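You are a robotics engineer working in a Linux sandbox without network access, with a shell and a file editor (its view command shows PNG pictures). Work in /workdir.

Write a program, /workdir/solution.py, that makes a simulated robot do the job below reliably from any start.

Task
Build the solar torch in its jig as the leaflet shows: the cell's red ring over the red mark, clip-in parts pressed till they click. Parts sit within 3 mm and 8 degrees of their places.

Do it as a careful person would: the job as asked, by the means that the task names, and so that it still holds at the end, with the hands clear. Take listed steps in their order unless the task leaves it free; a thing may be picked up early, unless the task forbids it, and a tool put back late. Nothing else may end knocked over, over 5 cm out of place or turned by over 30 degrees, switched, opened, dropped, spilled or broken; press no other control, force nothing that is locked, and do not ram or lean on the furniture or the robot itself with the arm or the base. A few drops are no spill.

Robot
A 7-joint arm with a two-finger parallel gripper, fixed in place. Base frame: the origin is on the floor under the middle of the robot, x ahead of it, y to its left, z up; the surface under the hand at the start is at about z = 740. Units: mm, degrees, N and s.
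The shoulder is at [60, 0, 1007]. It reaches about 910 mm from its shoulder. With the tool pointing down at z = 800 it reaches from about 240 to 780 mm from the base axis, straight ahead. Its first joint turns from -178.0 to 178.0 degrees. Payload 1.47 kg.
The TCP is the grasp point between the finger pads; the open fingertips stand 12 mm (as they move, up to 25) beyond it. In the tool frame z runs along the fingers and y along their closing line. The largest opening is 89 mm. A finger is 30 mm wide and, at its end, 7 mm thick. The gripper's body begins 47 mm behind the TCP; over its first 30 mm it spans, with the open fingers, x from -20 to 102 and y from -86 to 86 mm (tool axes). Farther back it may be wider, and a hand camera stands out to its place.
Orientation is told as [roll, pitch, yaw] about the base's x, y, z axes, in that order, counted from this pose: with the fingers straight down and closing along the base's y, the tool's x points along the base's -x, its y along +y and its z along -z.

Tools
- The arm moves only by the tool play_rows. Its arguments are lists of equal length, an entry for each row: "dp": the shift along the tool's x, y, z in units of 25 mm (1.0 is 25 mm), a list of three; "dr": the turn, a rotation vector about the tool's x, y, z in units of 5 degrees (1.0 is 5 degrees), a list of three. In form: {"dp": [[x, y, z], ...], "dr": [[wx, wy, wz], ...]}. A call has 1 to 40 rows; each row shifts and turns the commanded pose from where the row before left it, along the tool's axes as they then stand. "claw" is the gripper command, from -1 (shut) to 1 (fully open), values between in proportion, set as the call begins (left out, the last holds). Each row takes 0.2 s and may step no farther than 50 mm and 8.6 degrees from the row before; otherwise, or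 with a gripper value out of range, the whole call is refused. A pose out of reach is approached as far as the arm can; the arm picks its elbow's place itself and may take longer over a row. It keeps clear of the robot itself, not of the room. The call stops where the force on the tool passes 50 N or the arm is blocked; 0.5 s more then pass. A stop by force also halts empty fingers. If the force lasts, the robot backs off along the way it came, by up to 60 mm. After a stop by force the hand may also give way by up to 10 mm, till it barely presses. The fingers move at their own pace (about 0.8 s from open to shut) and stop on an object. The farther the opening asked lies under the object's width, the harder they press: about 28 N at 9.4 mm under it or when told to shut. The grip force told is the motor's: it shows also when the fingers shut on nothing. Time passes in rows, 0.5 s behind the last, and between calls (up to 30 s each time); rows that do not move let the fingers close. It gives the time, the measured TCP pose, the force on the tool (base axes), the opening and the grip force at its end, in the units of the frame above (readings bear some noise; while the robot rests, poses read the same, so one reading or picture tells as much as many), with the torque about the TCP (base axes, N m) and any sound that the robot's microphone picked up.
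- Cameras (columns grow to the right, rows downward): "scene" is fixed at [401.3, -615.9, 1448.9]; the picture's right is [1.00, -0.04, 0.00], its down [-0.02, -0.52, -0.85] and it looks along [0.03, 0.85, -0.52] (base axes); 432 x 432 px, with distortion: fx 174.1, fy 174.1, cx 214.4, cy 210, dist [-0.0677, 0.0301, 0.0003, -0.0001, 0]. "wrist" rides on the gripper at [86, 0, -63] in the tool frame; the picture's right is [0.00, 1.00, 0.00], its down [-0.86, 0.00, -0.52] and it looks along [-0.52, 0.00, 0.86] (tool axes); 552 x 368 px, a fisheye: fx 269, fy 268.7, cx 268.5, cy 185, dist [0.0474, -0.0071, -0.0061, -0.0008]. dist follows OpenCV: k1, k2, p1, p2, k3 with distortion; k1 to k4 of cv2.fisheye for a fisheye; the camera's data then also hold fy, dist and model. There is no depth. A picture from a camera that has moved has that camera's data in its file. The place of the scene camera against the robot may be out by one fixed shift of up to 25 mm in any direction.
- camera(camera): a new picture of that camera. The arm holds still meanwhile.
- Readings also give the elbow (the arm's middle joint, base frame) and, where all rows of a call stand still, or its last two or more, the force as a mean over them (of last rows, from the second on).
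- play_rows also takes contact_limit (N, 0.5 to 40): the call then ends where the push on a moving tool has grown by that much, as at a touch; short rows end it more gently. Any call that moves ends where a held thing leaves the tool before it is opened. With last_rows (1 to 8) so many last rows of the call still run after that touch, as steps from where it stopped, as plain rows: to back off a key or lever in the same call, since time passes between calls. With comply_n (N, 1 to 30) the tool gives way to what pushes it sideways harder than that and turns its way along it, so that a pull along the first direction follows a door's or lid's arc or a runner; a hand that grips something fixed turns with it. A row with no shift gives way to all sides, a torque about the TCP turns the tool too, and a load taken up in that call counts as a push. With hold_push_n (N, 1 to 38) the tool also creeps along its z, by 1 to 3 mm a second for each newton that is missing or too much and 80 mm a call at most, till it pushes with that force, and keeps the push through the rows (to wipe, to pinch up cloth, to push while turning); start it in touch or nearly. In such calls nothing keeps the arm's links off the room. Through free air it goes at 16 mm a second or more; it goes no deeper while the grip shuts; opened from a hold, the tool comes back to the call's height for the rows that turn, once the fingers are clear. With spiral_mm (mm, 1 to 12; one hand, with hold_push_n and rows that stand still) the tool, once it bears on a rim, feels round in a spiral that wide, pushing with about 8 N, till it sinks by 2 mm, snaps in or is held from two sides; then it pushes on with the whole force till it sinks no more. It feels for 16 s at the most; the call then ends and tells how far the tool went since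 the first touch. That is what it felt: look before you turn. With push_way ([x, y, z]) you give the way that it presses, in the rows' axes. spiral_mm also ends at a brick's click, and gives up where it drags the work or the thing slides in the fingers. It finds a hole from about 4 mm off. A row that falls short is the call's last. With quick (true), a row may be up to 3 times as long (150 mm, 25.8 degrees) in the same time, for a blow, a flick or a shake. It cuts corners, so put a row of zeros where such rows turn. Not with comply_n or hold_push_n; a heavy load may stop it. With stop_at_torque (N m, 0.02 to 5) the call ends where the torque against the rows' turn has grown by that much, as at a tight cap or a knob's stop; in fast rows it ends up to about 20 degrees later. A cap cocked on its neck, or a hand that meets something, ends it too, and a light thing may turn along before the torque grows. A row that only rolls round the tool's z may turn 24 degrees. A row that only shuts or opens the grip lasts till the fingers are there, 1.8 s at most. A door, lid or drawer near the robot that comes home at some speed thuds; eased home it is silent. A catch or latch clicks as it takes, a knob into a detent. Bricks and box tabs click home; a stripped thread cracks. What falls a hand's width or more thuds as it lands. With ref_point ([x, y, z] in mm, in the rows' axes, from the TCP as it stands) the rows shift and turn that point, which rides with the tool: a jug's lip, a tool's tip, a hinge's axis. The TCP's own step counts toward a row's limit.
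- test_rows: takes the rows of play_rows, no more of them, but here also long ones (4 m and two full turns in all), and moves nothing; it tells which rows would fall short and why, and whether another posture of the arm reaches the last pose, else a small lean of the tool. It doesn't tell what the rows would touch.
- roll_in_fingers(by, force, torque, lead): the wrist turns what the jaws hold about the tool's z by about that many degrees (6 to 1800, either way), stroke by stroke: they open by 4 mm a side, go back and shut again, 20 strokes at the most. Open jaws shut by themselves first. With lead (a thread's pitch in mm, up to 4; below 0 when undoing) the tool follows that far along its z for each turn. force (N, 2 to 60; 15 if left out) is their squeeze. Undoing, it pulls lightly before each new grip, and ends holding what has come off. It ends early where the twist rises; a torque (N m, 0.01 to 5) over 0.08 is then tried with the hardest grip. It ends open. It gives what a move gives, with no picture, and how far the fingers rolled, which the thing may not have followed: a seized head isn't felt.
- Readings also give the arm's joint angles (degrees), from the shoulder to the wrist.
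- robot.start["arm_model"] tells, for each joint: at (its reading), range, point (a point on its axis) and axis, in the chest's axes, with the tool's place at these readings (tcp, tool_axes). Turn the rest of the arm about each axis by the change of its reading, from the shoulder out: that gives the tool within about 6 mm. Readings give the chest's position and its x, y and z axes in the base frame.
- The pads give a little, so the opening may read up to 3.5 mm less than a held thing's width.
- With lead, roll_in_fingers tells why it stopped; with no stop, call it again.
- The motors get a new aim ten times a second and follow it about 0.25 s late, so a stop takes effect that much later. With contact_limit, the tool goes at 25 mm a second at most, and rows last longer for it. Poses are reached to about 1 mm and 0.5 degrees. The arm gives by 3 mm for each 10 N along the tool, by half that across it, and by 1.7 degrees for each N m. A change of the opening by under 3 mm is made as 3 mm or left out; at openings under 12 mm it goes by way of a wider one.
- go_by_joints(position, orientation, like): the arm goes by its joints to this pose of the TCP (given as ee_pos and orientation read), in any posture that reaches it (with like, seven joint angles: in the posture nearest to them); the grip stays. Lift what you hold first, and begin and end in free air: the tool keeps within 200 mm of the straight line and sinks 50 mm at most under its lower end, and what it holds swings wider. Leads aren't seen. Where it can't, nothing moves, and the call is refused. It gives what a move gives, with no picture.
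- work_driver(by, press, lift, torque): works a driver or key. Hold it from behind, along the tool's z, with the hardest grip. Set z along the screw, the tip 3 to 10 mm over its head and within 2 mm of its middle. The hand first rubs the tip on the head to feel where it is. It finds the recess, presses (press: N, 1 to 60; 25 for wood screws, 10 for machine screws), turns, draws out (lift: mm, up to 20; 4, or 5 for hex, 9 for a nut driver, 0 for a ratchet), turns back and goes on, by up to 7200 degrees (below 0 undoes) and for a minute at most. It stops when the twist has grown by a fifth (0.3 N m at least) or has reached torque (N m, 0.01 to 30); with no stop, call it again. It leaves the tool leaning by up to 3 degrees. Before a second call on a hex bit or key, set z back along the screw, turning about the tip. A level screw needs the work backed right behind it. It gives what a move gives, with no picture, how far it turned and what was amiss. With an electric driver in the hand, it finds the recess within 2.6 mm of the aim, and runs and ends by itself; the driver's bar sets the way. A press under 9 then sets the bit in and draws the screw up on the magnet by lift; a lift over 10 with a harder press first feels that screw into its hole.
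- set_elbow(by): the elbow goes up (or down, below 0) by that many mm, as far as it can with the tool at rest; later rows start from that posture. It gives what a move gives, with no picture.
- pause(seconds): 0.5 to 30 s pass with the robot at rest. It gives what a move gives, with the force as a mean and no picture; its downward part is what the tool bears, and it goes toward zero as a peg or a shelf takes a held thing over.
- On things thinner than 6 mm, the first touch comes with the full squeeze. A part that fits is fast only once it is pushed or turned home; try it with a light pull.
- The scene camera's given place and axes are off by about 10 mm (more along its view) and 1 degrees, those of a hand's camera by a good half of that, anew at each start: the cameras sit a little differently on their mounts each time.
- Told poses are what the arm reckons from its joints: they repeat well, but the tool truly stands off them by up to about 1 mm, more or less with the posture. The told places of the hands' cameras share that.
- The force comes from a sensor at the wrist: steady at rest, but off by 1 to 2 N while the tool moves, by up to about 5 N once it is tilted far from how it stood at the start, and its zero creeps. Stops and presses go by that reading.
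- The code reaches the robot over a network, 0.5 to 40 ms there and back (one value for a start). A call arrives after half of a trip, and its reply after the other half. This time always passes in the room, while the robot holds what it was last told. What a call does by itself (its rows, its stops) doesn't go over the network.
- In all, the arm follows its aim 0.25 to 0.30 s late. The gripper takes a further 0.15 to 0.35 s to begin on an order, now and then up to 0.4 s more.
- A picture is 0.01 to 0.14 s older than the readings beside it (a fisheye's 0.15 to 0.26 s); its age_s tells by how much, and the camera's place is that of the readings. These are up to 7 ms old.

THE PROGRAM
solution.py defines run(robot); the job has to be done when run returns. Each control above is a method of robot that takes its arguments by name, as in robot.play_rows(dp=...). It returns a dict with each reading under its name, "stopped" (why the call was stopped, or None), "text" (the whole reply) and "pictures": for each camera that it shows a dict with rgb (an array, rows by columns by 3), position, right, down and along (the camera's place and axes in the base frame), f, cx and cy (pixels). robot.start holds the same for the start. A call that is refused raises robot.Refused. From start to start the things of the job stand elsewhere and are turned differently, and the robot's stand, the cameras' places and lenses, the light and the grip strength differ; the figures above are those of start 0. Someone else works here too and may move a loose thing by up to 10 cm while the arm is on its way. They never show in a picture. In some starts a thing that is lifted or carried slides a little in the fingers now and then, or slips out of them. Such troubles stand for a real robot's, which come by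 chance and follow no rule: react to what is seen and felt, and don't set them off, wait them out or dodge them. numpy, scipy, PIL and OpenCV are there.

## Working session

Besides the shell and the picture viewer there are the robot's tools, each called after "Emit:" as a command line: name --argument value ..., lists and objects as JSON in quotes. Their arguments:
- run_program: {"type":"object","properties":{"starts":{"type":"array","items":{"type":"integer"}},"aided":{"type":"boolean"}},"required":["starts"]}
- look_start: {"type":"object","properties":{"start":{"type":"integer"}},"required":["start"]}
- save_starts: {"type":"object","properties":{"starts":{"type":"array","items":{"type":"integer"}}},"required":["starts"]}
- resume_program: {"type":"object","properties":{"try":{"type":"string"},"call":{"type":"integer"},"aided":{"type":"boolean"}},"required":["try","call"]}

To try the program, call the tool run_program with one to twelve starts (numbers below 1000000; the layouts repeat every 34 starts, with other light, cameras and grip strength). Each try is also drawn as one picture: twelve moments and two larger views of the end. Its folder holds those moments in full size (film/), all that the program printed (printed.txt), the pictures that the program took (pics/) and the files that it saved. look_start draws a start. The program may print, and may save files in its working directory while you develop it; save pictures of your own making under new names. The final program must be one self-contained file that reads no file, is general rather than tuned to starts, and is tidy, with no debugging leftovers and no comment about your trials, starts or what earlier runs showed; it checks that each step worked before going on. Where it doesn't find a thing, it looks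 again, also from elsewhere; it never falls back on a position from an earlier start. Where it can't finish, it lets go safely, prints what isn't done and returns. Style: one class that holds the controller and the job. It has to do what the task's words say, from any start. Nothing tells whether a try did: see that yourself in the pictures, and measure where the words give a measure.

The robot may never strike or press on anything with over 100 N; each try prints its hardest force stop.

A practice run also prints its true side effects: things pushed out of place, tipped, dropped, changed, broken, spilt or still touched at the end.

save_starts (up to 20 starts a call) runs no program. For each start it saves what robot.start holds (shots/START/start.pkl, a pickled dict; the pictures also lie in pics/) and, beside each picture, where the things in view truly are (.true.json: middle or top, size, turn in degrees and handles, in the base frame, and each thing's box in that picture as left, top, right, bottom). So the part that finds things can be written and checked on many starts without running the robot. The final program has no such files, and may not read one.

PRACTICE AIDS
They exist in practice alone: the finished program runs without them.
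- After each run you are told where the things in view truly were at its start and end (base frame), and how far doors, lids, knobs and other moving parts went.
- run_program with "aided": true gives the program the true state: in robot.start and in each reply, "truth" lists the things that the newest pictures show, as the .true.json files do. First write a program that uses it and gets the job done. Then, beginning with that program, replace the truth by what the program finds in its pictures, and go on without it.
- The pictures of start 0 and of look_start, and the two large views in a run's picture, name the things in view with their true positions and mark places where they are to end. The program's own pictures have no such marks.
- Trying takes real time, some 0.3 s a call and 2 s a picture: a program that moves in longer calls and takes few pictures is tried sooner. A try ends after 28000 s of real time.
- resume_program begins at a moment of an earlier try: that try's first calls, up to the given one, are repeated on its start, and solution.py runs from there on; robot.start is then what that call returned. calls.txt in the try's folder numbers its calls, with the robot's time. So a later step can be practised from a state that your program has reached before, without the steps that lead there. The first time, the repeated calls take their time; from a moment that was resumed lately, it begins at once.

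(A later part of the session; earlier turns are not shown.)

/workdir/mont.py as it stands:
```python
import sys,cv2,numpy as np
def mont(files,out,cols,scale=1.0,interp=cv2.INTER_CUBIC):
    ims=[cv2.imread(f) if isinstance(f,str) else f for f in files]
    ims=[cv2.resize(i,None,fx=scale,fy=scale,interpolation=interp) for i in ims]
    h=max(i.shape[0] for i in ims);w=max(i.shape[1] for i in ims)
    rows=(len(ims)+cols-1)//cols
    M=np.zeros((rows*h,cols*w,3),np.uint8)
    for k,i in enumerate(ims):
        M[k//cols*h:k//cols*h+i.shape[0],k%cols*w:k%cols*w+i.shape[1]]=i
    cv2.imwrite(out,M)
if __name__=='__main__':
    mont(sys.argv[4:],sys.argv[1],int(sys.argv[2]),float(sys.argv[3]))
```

View /workdir/v/a.png

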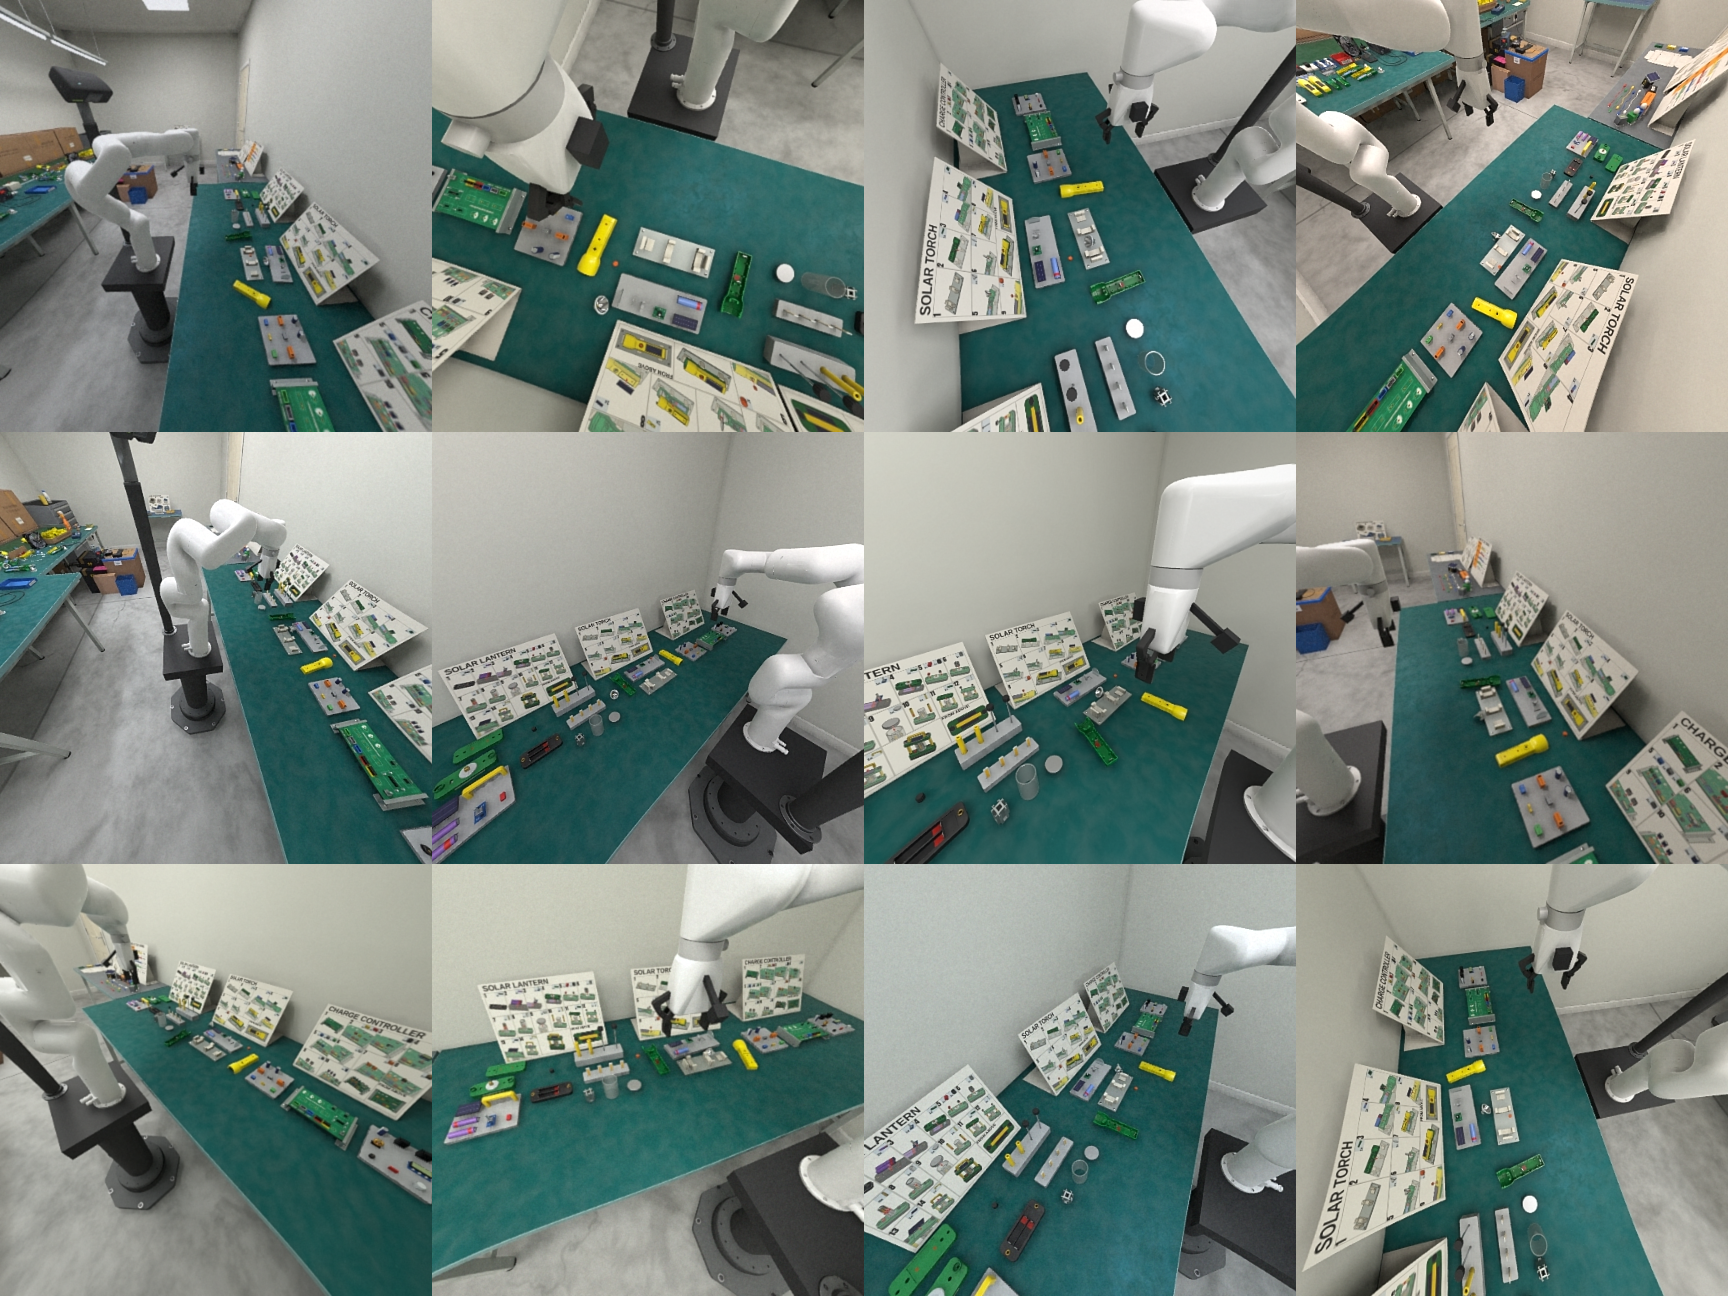

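View /workdir/v/b.png

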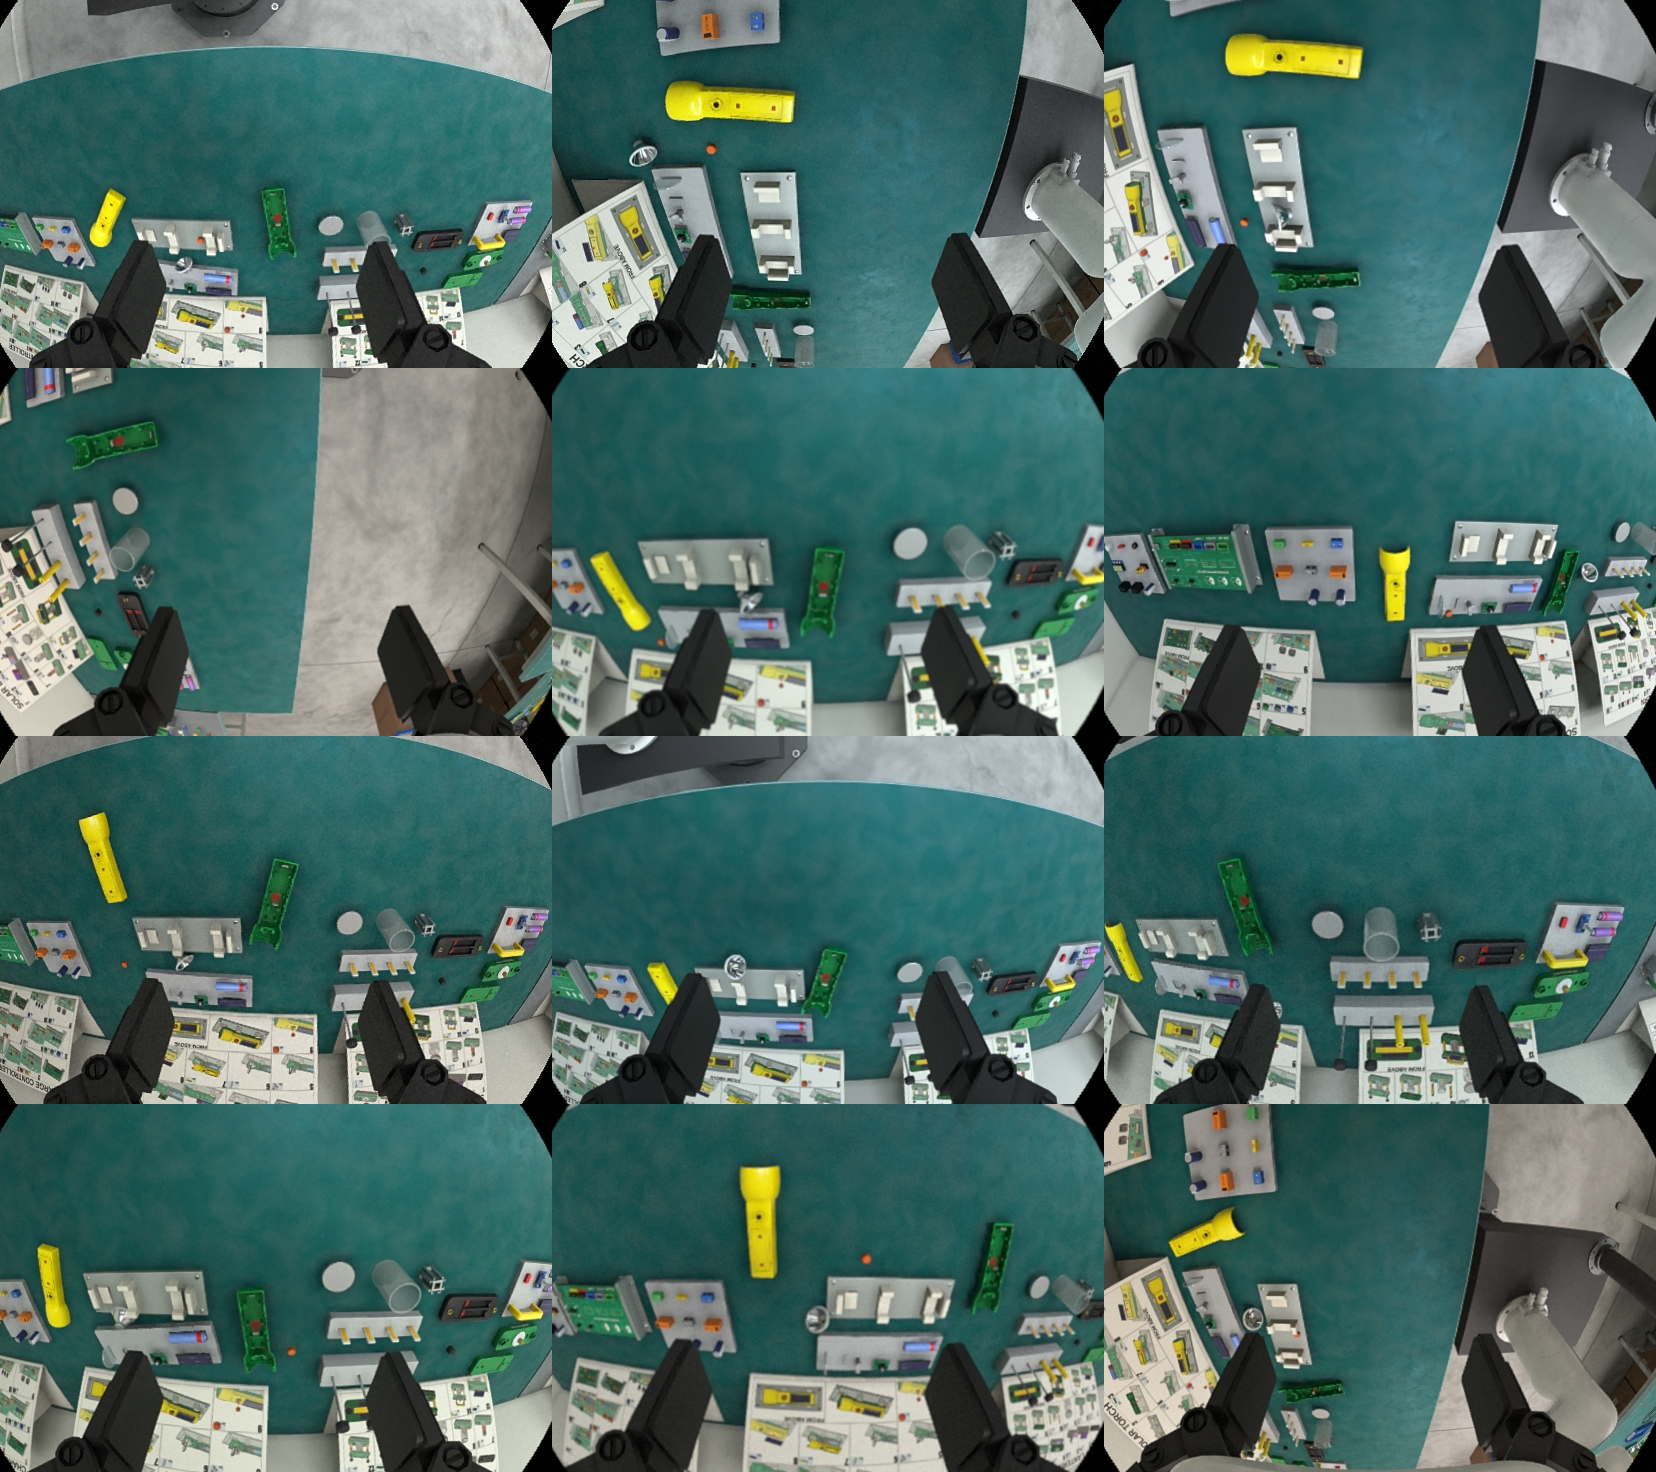

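```bash
cd /workdir && cat > explib.py <<'E'
import numpy as np, pickle, cv2
from scipy.spatial.transform import Rotation as Rot
R0=np.diag([-1.,1,-1])
def rpy(o): return Rot.from_euler('xyz',o,degrees=True).as_matrix()@R0
class X:
    def __init__(s,r):
        s.r=r; s.last=r.start; s.n=0
    @property
    def p(s): return np.array(s.last['ee_pos'],float)
    @property
    def R(s): return rpy(s.last['orientation'])
    def go(s,p,R=None,step=40,astep=8,**k):
        p=np.array(p,float); R=s.R if R is None else R
        p0,Rs=s.p,s.R
        rv=Rot.from_matrix(Rs.T@R).as_rotvec()
        n=int(max(1,np.ceil(np.linalg.norm(p-p0)/step),np.ceil(np.degrees(np.linalg.norm(rv))/astep)))
        dp=[];dr=[]
        for i in range(n):
            Ri=Rs@Rot.from_rotvec(rv*i/n).as_matrix()
            dp.append((Ri.T@(p-p0)/n/25).tolist());dr.append((np.degrees(rv)/n/5).tolist())
        for a in range(0,n,40):
            s.last=s.r.play_rows(dp=dp[a:a+40],dr=dr[a:a+40],**k)
        print('go',p.round(1),'->',s.last['ee_pos'],s.last['orientation'],s.last['force'],s.last['stopped'],s.last['joint angles'],list(s.last.get('pictures',{})))
        return s.last
    def pic(s,cam='wrist'):
        d=s.r.camera(camera=cam)
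        pickle.dump(d,open(f'p{s.n:03d}.pkl','wb')); s.n+=1
        return d
    def camto(s,c,R):
        return s.go(np.array(c)-R@np.array([86,0,-63.]),R)
E
cat > body.py <<'E'
def run(robot):
    x=X(robot)
    print(x.go([520,-20,1000],rpy([0,0,0]))['text'])
    d=x.pic(); print(d['text']); print(d.keys())
    x.go([620,-20,1050],rpy([0,-20,0])); x.pic()
    for y in (-120,-20,80):
        x.go([700,y,1020],rpy([0,-20,0])); x.pic()
    for y in (80,-20,-120):
        x.go([720,y,900],rpy([0,-10,0])); x.pic()
    for y in (-120,-20,80):
        x.go([680,y,860],rpy([0,15,0])); x.pic()
    for y in (80,-20,-120):
        x.go([560,y,850],rpy([0,15,0])); x.pic()
E
cat explib.py body.py > solution.py
```

```text
(no output)
```

Emit:
run_program --starts '[6]' --aided true

```text
start 6: the program ran to its end; ended at 19 s after 28 calls; force stops 0; side effects: none; picture: runs/004_start6/film.png
truly, at the start (base frame, mm): green torch shell middle [487.0, 147.0, 751.0], turned -14.0 degrees; switch board middle [724.0, -14.0, 769.0], turned -93.0 degrees; reflector cup middle [610.0, -41.0, 753.0], turned 56.0 degrees; torch lens middle [711.0, -123.0, 766.0], turned -93.0 degrees; torch cell middle [682.0, 58.0, 758.0], turned 87.0 degrees; yellow torch shell middle [396.0, -161.0, 753.0], turned -174.0 degrees; narrow solar panel middle [729.0, 55.0, 764.0], turned -93.0 degrees; push button middle [641.0, -189.0, 745.0], turned 87.0 degrees; mirror disc middle [522.0, 286.0, 748.0], turned -90.0 degrees; lantern globe middle [522.0, 368.0, 777.0], turned -90.0 degrees; light bar middle [617.0, 305.0, 769.0], turned -90.0 degrees
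truly, at the end (base frame, mm): green torch shell middle [487.0, 147.0, 751.0], turned -14.0 degrees; switch board middle [724.0, -14.0, 769.0], turned -93.0 degrees; reflector cup middle [610.0, -41.0, 753.0], turned 56.0 degrees; torch lens middle [711.0, -123.0, 766.0], turned -93.0 degrees; torch cell middle [682.0, 58.0, 758.0], turned 87.0 degrees; yellow torch shell middle [396.0, -161.0, 753.0], turned -174.0 degrees; narrow solar panel middle [729.0, 55.0, 764.0], turned -93.0 degrees; push button middle [641.0, -189.0, 745.0], turned 87.0 degrees; torch parts holder middle [703.0, -19.0, 759.0], turned -93.0 degrees; blue terminal block middle [552.0, -329.0, 755.0], turned -90.0 degrees; relay middle [607.0, -329.0, 761.0], turned -90.0 degrees; capacitor middle [662.0, -329.0, 765.0], turned -90.0 degrees; yellow fuse middle [552.0, -379.0, 755.0], turned -90.0 degrees; grey terminal block middle [607.0, -379.0, 755.0], turned -90.0 degrees; component holder middle [607.0, -379.0, 746.0], turned -90.0 degrees; capacitor middle [662.0, -379.0, 765.0], turned 90.0 degrees
go [ 520.  -20. 1000.] -> [519.6, -20.5, 1000.3] [0.0, 0.1, 0.1] [0.0, 0.1, -0.1] None [70.5, -8.7, -69.4, 114.5, -8.7, 69.0, -175.7] []
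time: 2.0
ee_pos: [519.6, -20.5, 1000.3]
orientation: [0.0, 0.1, 0.1]
force: [0.0, 0.1, -0.1]
wrist_torque: [-0.02, 0.0, 0.0]
finger_gap: 88.7
finger_force: 0.0
joint angles: [70.5, -8.7, -69.4, 114.5, -8.7, 69.0, -175.7]
elbow: [98.1, -40.9, 1299.0]
joints allow a turn about the tool's z of: [350.0, -40.0]
chest position: [0.1, 0.1, 1007.0]
chest axes: [[1.0, 0.0, 0.0], [0.0, 1.0, 0.0], [0.0, 0.0, 1.0]]
taken
dict_keys(['stopped', 'text', 'taken', 'truth', 'pictures'])
go [ 620.  -20. 1050.] -> [619.9, -19.8, 1050.0] [0.2, -19.8, 0.0] [0.0, -0.1, 0.2] None [94.8, -10.2, -92.5, 108.7, -13.1, 51.5, -173.2] []
go [ 700. -120. 1020.] -> [700.6, -120.4, 1019.9] [-0.2, -20.1, 0.1] [0.0, 0.1, 0.3] None [118.9, -36.4, -112.9, 87.6, -37.6, 58.9, -169.9] []
go [ 700.  -20. 1020.] -> [699.5, -21.0, 1020.6] [-0.3, -20.1, 0.0] [0.3, 0.1, -0.4] None [126.4, -32.8, -113.0, 91.3, -38.3, 57.7, -159.5] []
go [ 700.   80. 1020.] -> [700.7, 81.3, 1020.4] [0.2, -20.4, -0.2] [0.2, -0.4, 0.2] None [138.7, -32.8, -115.2, 89.6, -40.7, 59.0, -148.9] []
go [720.  80. 900.] -> [719.0, 80.7, 900.7] [-0.1, -9.8, 0.0] [0.1, -0.3, -0.3] None [150.2, -47.8, -124.6, 80.7, -45.2, 63.6, -149.2] []
go [720. -20. 900.] -> [720.7, -20.4, 899.1] [0.0, -9.8, 0.0] [0.3, 0.0, 0.0] None [140.0, -47.6, -124.1, 82.2, -43.9, 62.2, -158.6] []
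go [ 720. -120.  900.] -> [720.1, -119.0, 899.2] [0.5, -10.3, 0.1] [0.3, -0.2, 0.1] None [132.2, -49.5, -124.0, 79.2, -42.9, 62.6, -168.8] []
go [ 680. -120.  860.] -> [679.7, -121.4, 860.5] [-0.2, 15.2, -0.1] [0.1, -0.1, -0.1] None [150.7, -63.3, -131.6, 47.5, -41.4, 97.5, -175.4] []
go [680. -20. 860.] -> [680.7, -20.0, 860.5] [-0.2, 14.9, -0.3] [0.6, -0.3, -0.2] None [154.5, -61.6, -127.2, 54.6, -41.3, 95.2, -164.3] []
go [680.  80. 860.] -> [679.0, 80.7, 859.6] [0.0, 15.0, 0.0] [-0.1, -0.2, -0.1] None [163.7, -62.5, -127.5, 52.8, -39.5, 95.1, -156.7] []
go [560.  80. 850.] -> [559.6, 79.0, 849.6] [-0.1, 14.8, 0.0] [0.0, 0.0, -0.4] None [139.5, -43.4, -118.2, 99.2, -33.8, 76.6, -148.2] []
go [560. -20. 850.] -> [560.4, -19.8, 850.1] [0.5, 15.3, 0.4] [0.3, 0.3, -0.3] None [129.4, -42.3, -118.9, 99.7, -34.5, 77.5, -158.6] []
go [ 560. -120.  850.] -> [560.3, -120.1, 850.8] [-0.4, 14.9, -0.3] [-0.3, -0.6, -0.5] None [122.2, -42.9, -120.9, 96.6, -37.3, 79.0, -167.6] []
```

```bash
cd /workdir && ls runs/004_start6 runs/004_start6/pics; cat runs/004_start6/calls.txt | head -8; python3 mont.py v/a.png 3 1 $(ls runs/004_start6/pics/*wrist.png | tail -14)
```

```text
runs/004_start6:
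calls.txt
film
film.png
p000.pkl
p001.pkl
p002.pkl
p003.pkl
p004.pkl
p005.pkl
p006.pkl
p007.pkl
p008.pkl
p009.pkl
p010.pkl
p011.pkl
p012.pkl
p013.pkl
pics
printed.txt
solution.py

runs/004_start6/pics:
000_scene.json
000_scene.png
000_wrist.json
000_wrist.png
002_wrist.json
002_wrist.png
004_wrist.json
004_wrist.png
006_wrist.json
006_wrist.png
009_wrist.json
009_wrist.png
011_wrist.json
011_wrist.png
013_wrist.json
013_wrist.png
015_wrist.json
015_wrist.png
018_wrist.json
018_wrist.png
020_wrist.json
020_wrist.png
022_wrist.json
022_wrist.png
024_wrist.json
024_wrist.png
027_wrist.json
027_wrist.png
029_wrist.json
029_wrist.png
031_wrist.json
031_wrist.png
1 2.0 s play_rows
2 2.0 s camera
3 3.4 s play_rows
4 3.4 s camera
5 4.9 s play_rows
6 4.9 s camera
7 6.1 s play_rows
8 6.1 s camera
```

View /workdir/v/a.png

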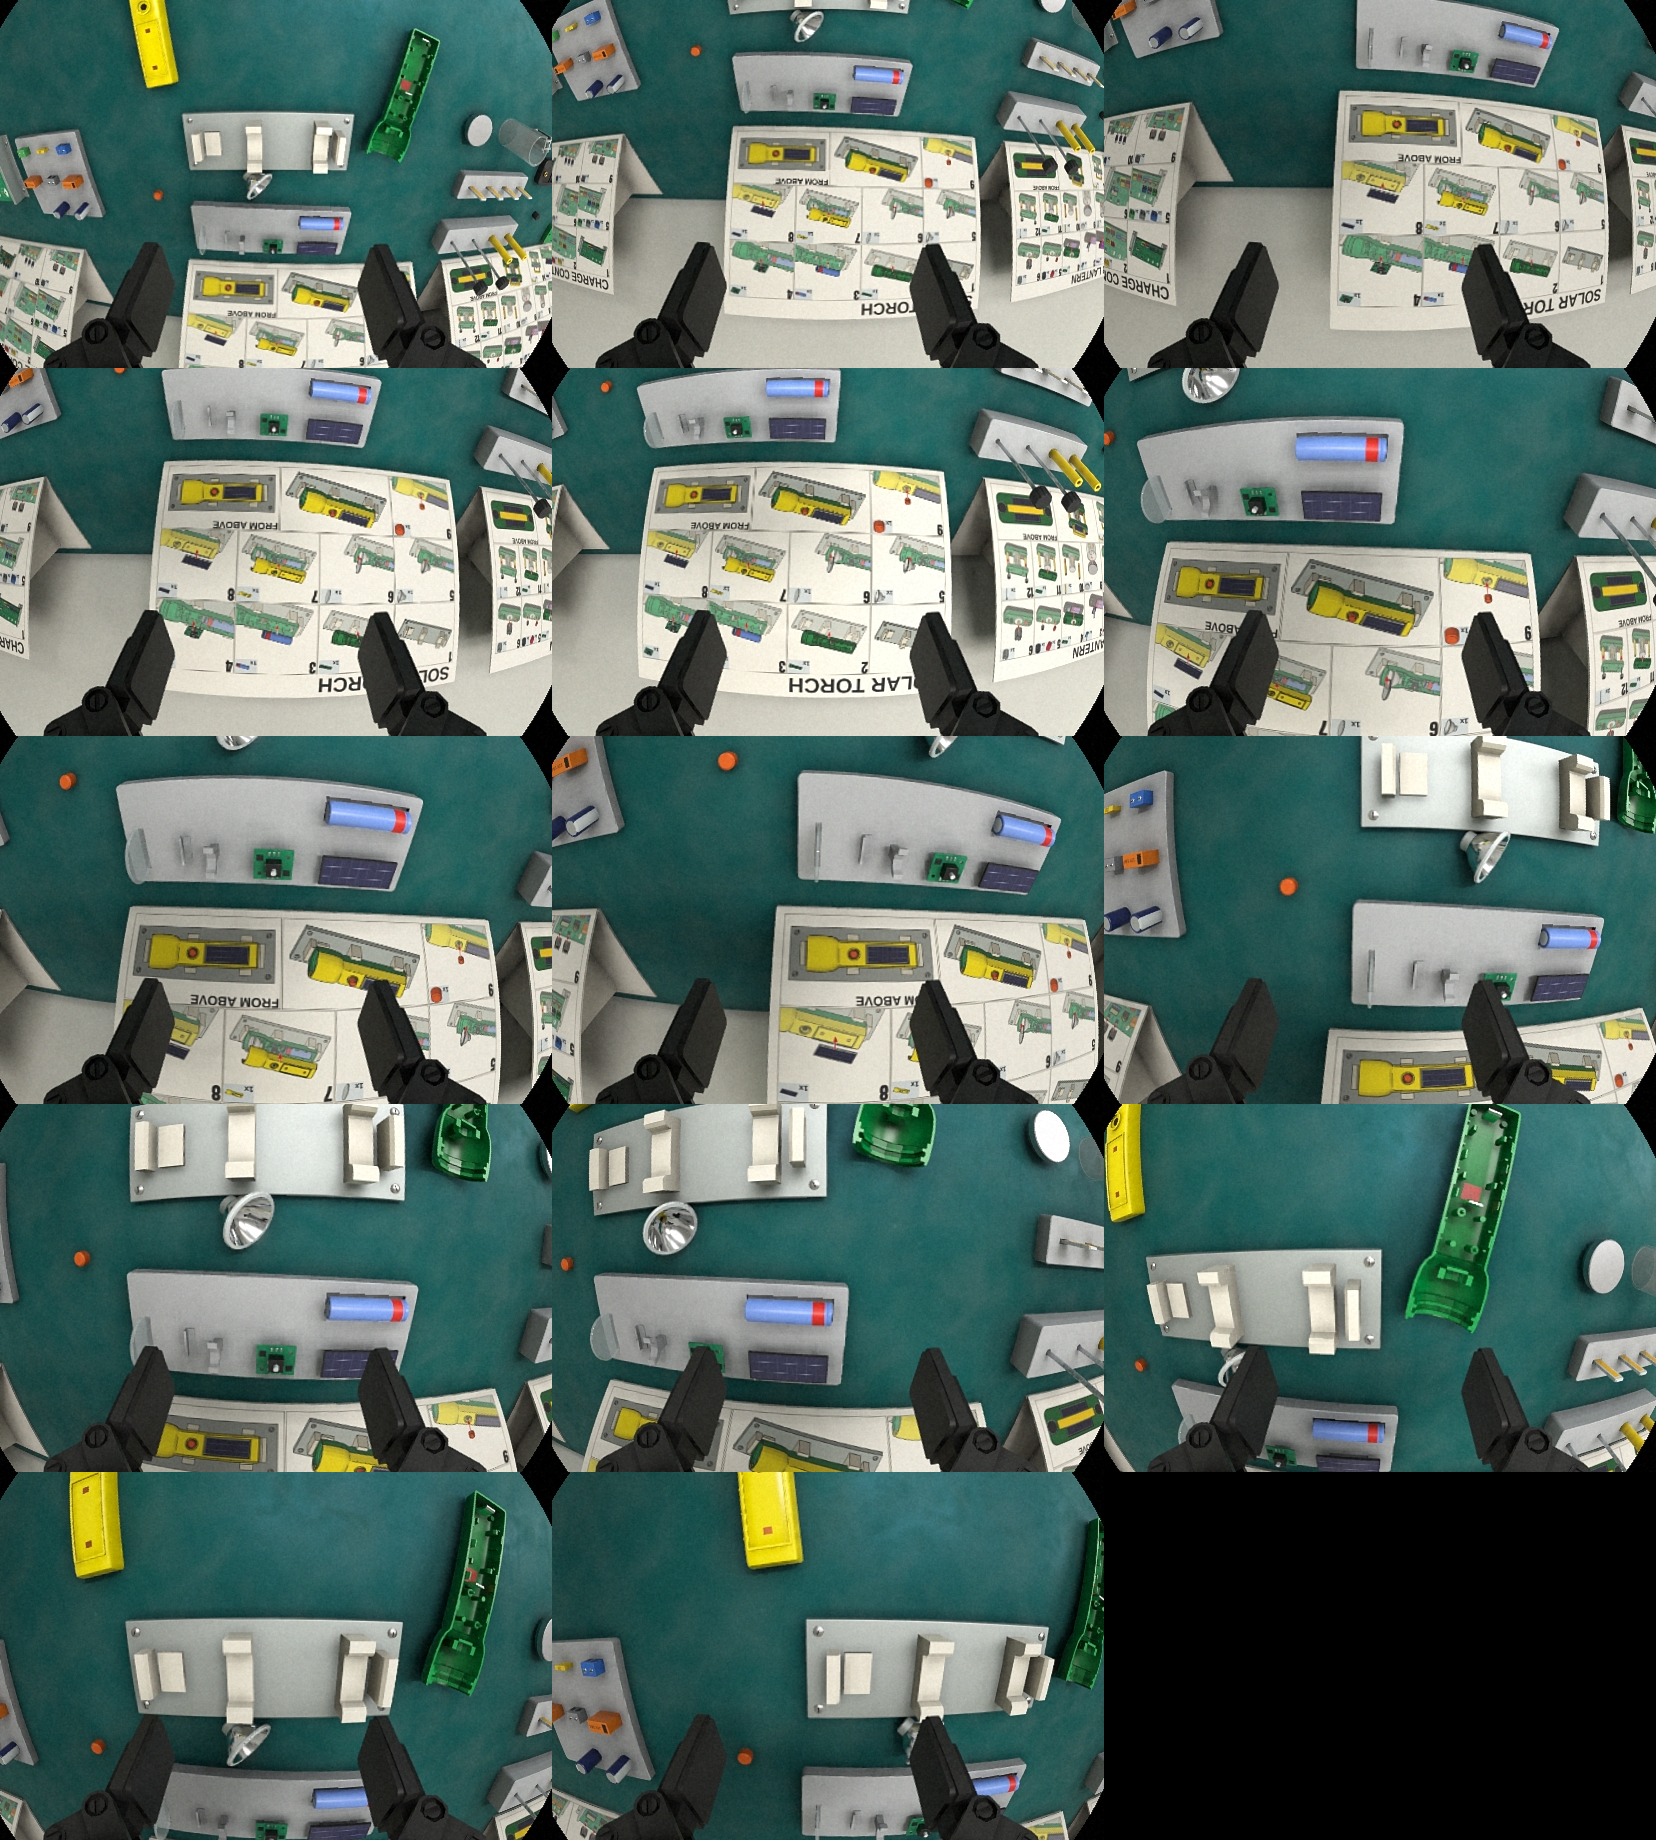

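```bash
cd /workdir && cat > geo.py <<'E'
import numpy as np, cv2, json, pickle
class Cam:
    def __init__(s,d):
        s.d=d; s.rgb=d.get('rgb'); s.c=np.array(d['position'],float)
        M=np.array([d['right'],d['down'],d['along']],float).T
        u,_,vt=np.linalg.svd(M); s.R=u@vt
        s.f=np.array([d['f'],d.get('fy',d['f'])]); s.pp=np.array([d['cx'],d['cy']]); s.k=np.array(d['dist'],float); s.fish=d['model']=='fisheye'
    def proj(s,P):
        Q=(np.asarray(P,float)-s.c)@s.R
        if s.fish:
            r=np.hypot(Q[...,0],Q[...,1])+1e-9; t=np.arctan2(r,Q[...,2]); t2=t*t
            td=t*(1+t2*(s.k[0]+t2*(s.k[1]+t2*(s.k[2]+t2*s.k[3]))))
            return Q[...,:2]*(td/r)[...,None]*s.f+s.pp
        x=Q[...,:2]/Q[...,2:]; r2=(x**2).sum(-1,keepdims=True)
        return x*(1+s.k[0]*r2+s.k[1]*r2*r2)*s.f+s.pp
    def ray(s,uv):
        x=(np.asarray(uv,float)-s.pp)/s.f; td=np.linalg.norm(x,axis=-1)+1e-9; t=td.copy()
        if s.fish:
            for _ in range(8):
                t2=t*t; t=td/(1+t2*(s.k[0]+t2*(s.k[1]+t2*(s.k[2]+t2*s.k[3]))))
            v=np.concatenate([x*(np.sin(t)/td)[...,None],np.cos(t)[...,None]],-1)
        else:
            for _ in range(12): t=td/(1+s.k[0]*t*t+s.k[1]*t**4)
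            v=np.concatenate([x*(t/td)[...,None],np.ones_like(t)[...,None]],-1); v/=np.linalg.norm(v,axis=-1,keepdims=True)
        return v@s.R.T
    def hit(s,uv,z):
        v=s.ray(uv); return s.c+v*((z-s.c[2])/v[...,2])[...,None]
    def rect(s,o,ex,ey,w,h,res):
        U,V=np.meshgrid((np.arange(int(w*res))+.5)/res,(np.arange(int(h*res))+.5)/res)
        P=np.array(o)+U[...,None]*np.array(ex)+V[...,None]*np.array(ey)
        m=s.proj(P).astype(np.float32)
        return cv2.remap(s.rgb,m[...,0],m[...,1],cv2.INTER_CUBIC)
def load(f):
    d=pickle.load(open(f,'rb')); return Cam(list(d['pictures'].values())[0])
def tri(obs):
    A=np.zeros((3,3));b=np.zeros(3)
    for c,uv in obs:
        v=c.ray(np.array(uv,float)); M=np.eye(3)-np.outer(v,v); A+=M;b+=M@c.c
    P=np.linalg.solve(A,b); return P,[np.round(c.proj(P)-uv,1) for c,uv in obs]
def save(f,rgb): cv2.imwrite(f,rgb[...,::-1])
E
python3 -c "
from geo import *
C=[load(f'runs/004_start6/p{i:03d}.pkl') for i in range(14)]
print(tri([(C[1],(181,127)),(C[2],(235,92)),(C[3],(164,94)),(C[4],(104,98)),(C[7],(225,171))]))
print(tri([(C[1],(427,133)),(C[2],(495,120)),(C[3],(450,112)),(C[4],(391,103))]))
print(tri([(C[2],(226,329)),(C[3],(153,314)),(C[4],(88,301))]))
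print(tri([(C[2],(497,305)),(C[3],(455,311)),(C[4],(394,318))]))
"
```

```text
(array([ 787.66844879, -165.3925265 ,  737.15549079]), [array([-0.1, -0.2]), array([ 1.3, -1.2]), array([2.6, 0.5]), array([-1.4,  1.9]), array([-3. , -1.7])])
(array([797.58675301, 257.96926486, 742.57551117]), [array([-3.1,  3.6]), array([-0.5, -2.4]), array([ 1.9, -1. ]), array([ 2.4, -0.7])])
(array([ 936.88933713, -172.02743658,  993.41682051]), [array([ 1. , -6.3]), array([-0.8,  1.6]), array([-0.6,  3.9])])
(array([964.60873783, 254.18183329, 999.24418127]), [array([ 0.4, -3.7]), array([-1.3,  1.5]), array([0.8, 2.8])])
```

```bash
cd /workdir && cat > body.py <<'E'
def run(robot):
    x=X(robot)
    x.go([520,-20,1000],rpy([0,0,0]))
    R=rpy([0,-25,0])
    o=np.array([792,0,740.]); up=np.array([.51,0,.86]); n=np.array([-.86,0,.51])
    ys=[-115,-10,95,200]
    for h in (60,140,220):
        for y in ys:
            x.camto(o+up*h+n*150+[0,y,0],R); x.pic()
        ys=ys[::-1]
    x.go([600,0,1000],rpy([0,0,0]))
E
cat explib.py body.py > solution.py
```

```text
(no output)
```

Emit:
run_program --starts '[6]' --aided true

```text
start 6: the program ran to its end; ended at 25 s after 26 calls; force stops 0; side effects: none; picture: runs/005_start6/film.png
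truly, at the start (base frame, mm): green torch shell middle [487.0, 147.0, 751.0], turned -14.0 degrees; switch board middle [724.0, -14.0, 769.0], turned -93.0 degrees; reflector cup middle [610.0, -41.0, 753.0], turned 56.0 degrees; torch lens middle [711.0, -123.0, 766.0], turned -93.0 degrees; torch cell middle [682.0, 58.0, 758.0], turned 87.0 degrees; yellow torch shell middle [396.0, -161.0, 753.0], turned -174.0 degrees; narrow solar panel middle [729.0, 55.0, 764.0], turned -93.0 degrees; push button middle [641.0, -189.0, 745.0], turned 87.0 degrees; mirror disc middle [522.0, 286.0, 748.0], turned -90.0 degrees; lantern globe middle [522.0, 368.0, 777.0], turned -90.0 degrees; light bar middle [617.0, 305.0, 769.0], turned -90.0 degrees
truly, at the end (base frame, mm): green torch shell middle [487.0, 147.0, 751.0], turned -14.0 degrees; switch board middle [724.0, -14.0, 769.0], turned -93.0 degrees; reflector cup middle [610.0, -41.0, 753.0], turned 56.0 degrees; torch lens middle [711.0, -123.0, 766.0], turned -93.0 degrees; torch cell middle [682.0, 58.0, 758.0], turned 87.0 degrees; yellow torch shell middle [396.0, -161.0, 753.0], turned -174.0 degrees; narrow solar panel middle [729.0, 55.0, 764.0], turned -93.0 degrees; push button middle [641.0, -189.0, 745.0], turned 87.0 degrees; torch parts holder middle [703.0, -19.0, 759.0], turned -93.0 degrees; torch leaflet middle [884.0, 42.0, 873.0], turned -92.0 degrees; thumb bolt middle [723.0, 302.0, 814.0], turned -90.0 degrees; light bar middle [617.0, 305.0, 769.0], turned -90.0 degrees; mirror disc middle [522.0, 286.0, 748.0], turned -90.0 degrees; thumb bolt middle [723.0, 354.0, 814.0], turned -90.0 degrees; relay middle [607.0, -329.0, 761.0], turned -90.0 degrees; capacitor middle [662.0,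 -329.0, 765.0], turned -90.0 degrees
go [ 520.  -20. 1000.] -> [520.0, -20.3, 999.8] [0.0, 0.0, 0.1] [0.1, 0.0, -0.1] None [70.9, -8.9, -69.8, 114.6, -9.0, 68.8, -175.5] []
go [ 798.2 -115.   847.3] -> [798.2, -113.7, 847.3] [0.0, -25.1, 0.1] [0.6, -0.5, -0.1] None [138.9, -58.6, -131.5, 74.9, -51.6, 41.3, -164.4] []
go [798.2 -10.  847.3] -> [798.1, -10.2, 847.6] [0.1, -25.0, 0.0] [-0.3, 0.2, -0.8] None [148.0, -55.3, -134.6, 78.2, -53.3, 40.3, -152.9] []
go [798.2  95.  847.3] -> [798.7, 92.9, 847.4] [0.1, -24.9, -0.3] [0.3, 0.1, 0.0] None [159.2, -55.7, -136.5, 75.2, -55.3, 42.8, -143.1] []
go [798.2 200.  847.3] -> [797.9, 200.8, 846.8] [-0.1, -25.0, 0.1] [0.2, 0.0, -0.2] None [171.7, -60.3, -136.3, 65.8, -58.8, 48.8, -135.7] []
go [839.  200.  916.1] -> [835.5, 200.3, 911.3] [0.0, -25.1, 0.1] [0.5, 0.4, -0.9] None [175.1, -80.1, -90.7, 39.1, -97.5, 76.5, -144.8] []
go [839.   95.  916.1] -> [839.0, 96.6, 916.7] [0.0, -25.0, -0.1] [0.3, -0.2, -0.3] None [158.8, -79.2, -89.8, 52.0, -94.7, 75.4, -147.6] []
go [839.  -10.  916.1] -> [840.1, -10.9, 916.1] [0.0, -25.0, -0.1] [-0.1, -0.2, 0.0] None [147.9, -80.7, -87.0, 55.3, -94.2, 74.9, -155.4] []
go [ 839.  -115.   916.1] -> [838.6, -115.5, 916.7] [0.0, -25.0, 0.0] [0.0, -0.4, -0.3] None [142.2, -81.4, -86.4, 50.5, -91.4, 73.9, -166.3] []
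go [ 879.8 -115.   984.9] -> [856.6, -114.9, 949.7] [-0.3, -25.4, 0.0] [0.9, -0.4, -0.2] None [155.5, -78.7, -86.2, 28.8, -90.2, 76.5, -175.1] []
go [879.8 -10.  984.9] -> [860.7, -88.4, 958.6] [-0.1, -25.5, -0.1] [0.1, -0.3, -0.3] None [161.3, -77.8, -86.6, 22.5, -90.4, 77.1, -175.5] []
go [879.8  95.  984.9] -> [862.7, -50.8, 963.1] [-0.1, -25.4, 0.0] [0.2, -0.1, -0.2] None [162.9, -77.2, -87.3, 24.8, -90.7, 77.6, -171.7] []
go [879.8 200.  984.9] -> [863.9, -3.8, 965.8] [0.0, -25.4, 0.0] [0.3, -0.1, -0.3] None [171.7, -77.0, -86.7, 16.7, -93.2, 78.3, -171.3] []
go [ 600.    0. 1000.] -> [600.4, -0.4, 1000.4] [-0.1, -0.1, -0.1] [0.1, -0.1, -0.1] None [123.4, -70.5, -71.7, 90.4, -69.6, 107.1, -139.9] []
```

```bash
cd /workdir && python3 -c "
from geo import *
from mont import mont
C=[load(f'runs/005_start6/p{i:03d}.pkl') for i in range(12)]
up=np.array([.51,0,.86]); ex=np.array([-.03,-1,0]); 
o=np.array([799,258,740.])
ims=[]
def cell(c,x0,y0,w,h): return c.rect(o+ex*x0+up*(y0+h),ex,-up,w,h,5)[...,::-1]
ims=[cell(C[i],x,175,115,115) for i,x in ((4,0),(5,100),(6,205),(7,310))]
ims+=[cell(C[i],x,80,115,115) for i,x in ((4,0),(5,100),(6,205),(7,310))]
mont(ims[:4],'v/a.png',2);mont(ims[4:],'v/b.png',2)
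ims=[cell(C[i],x,-5,w,105) for i,x,w in ((3,0,115),(2,100,170),(0,260,170))]
mont(ims,'v/c.png',2)
"
```

```text
(no output)
```

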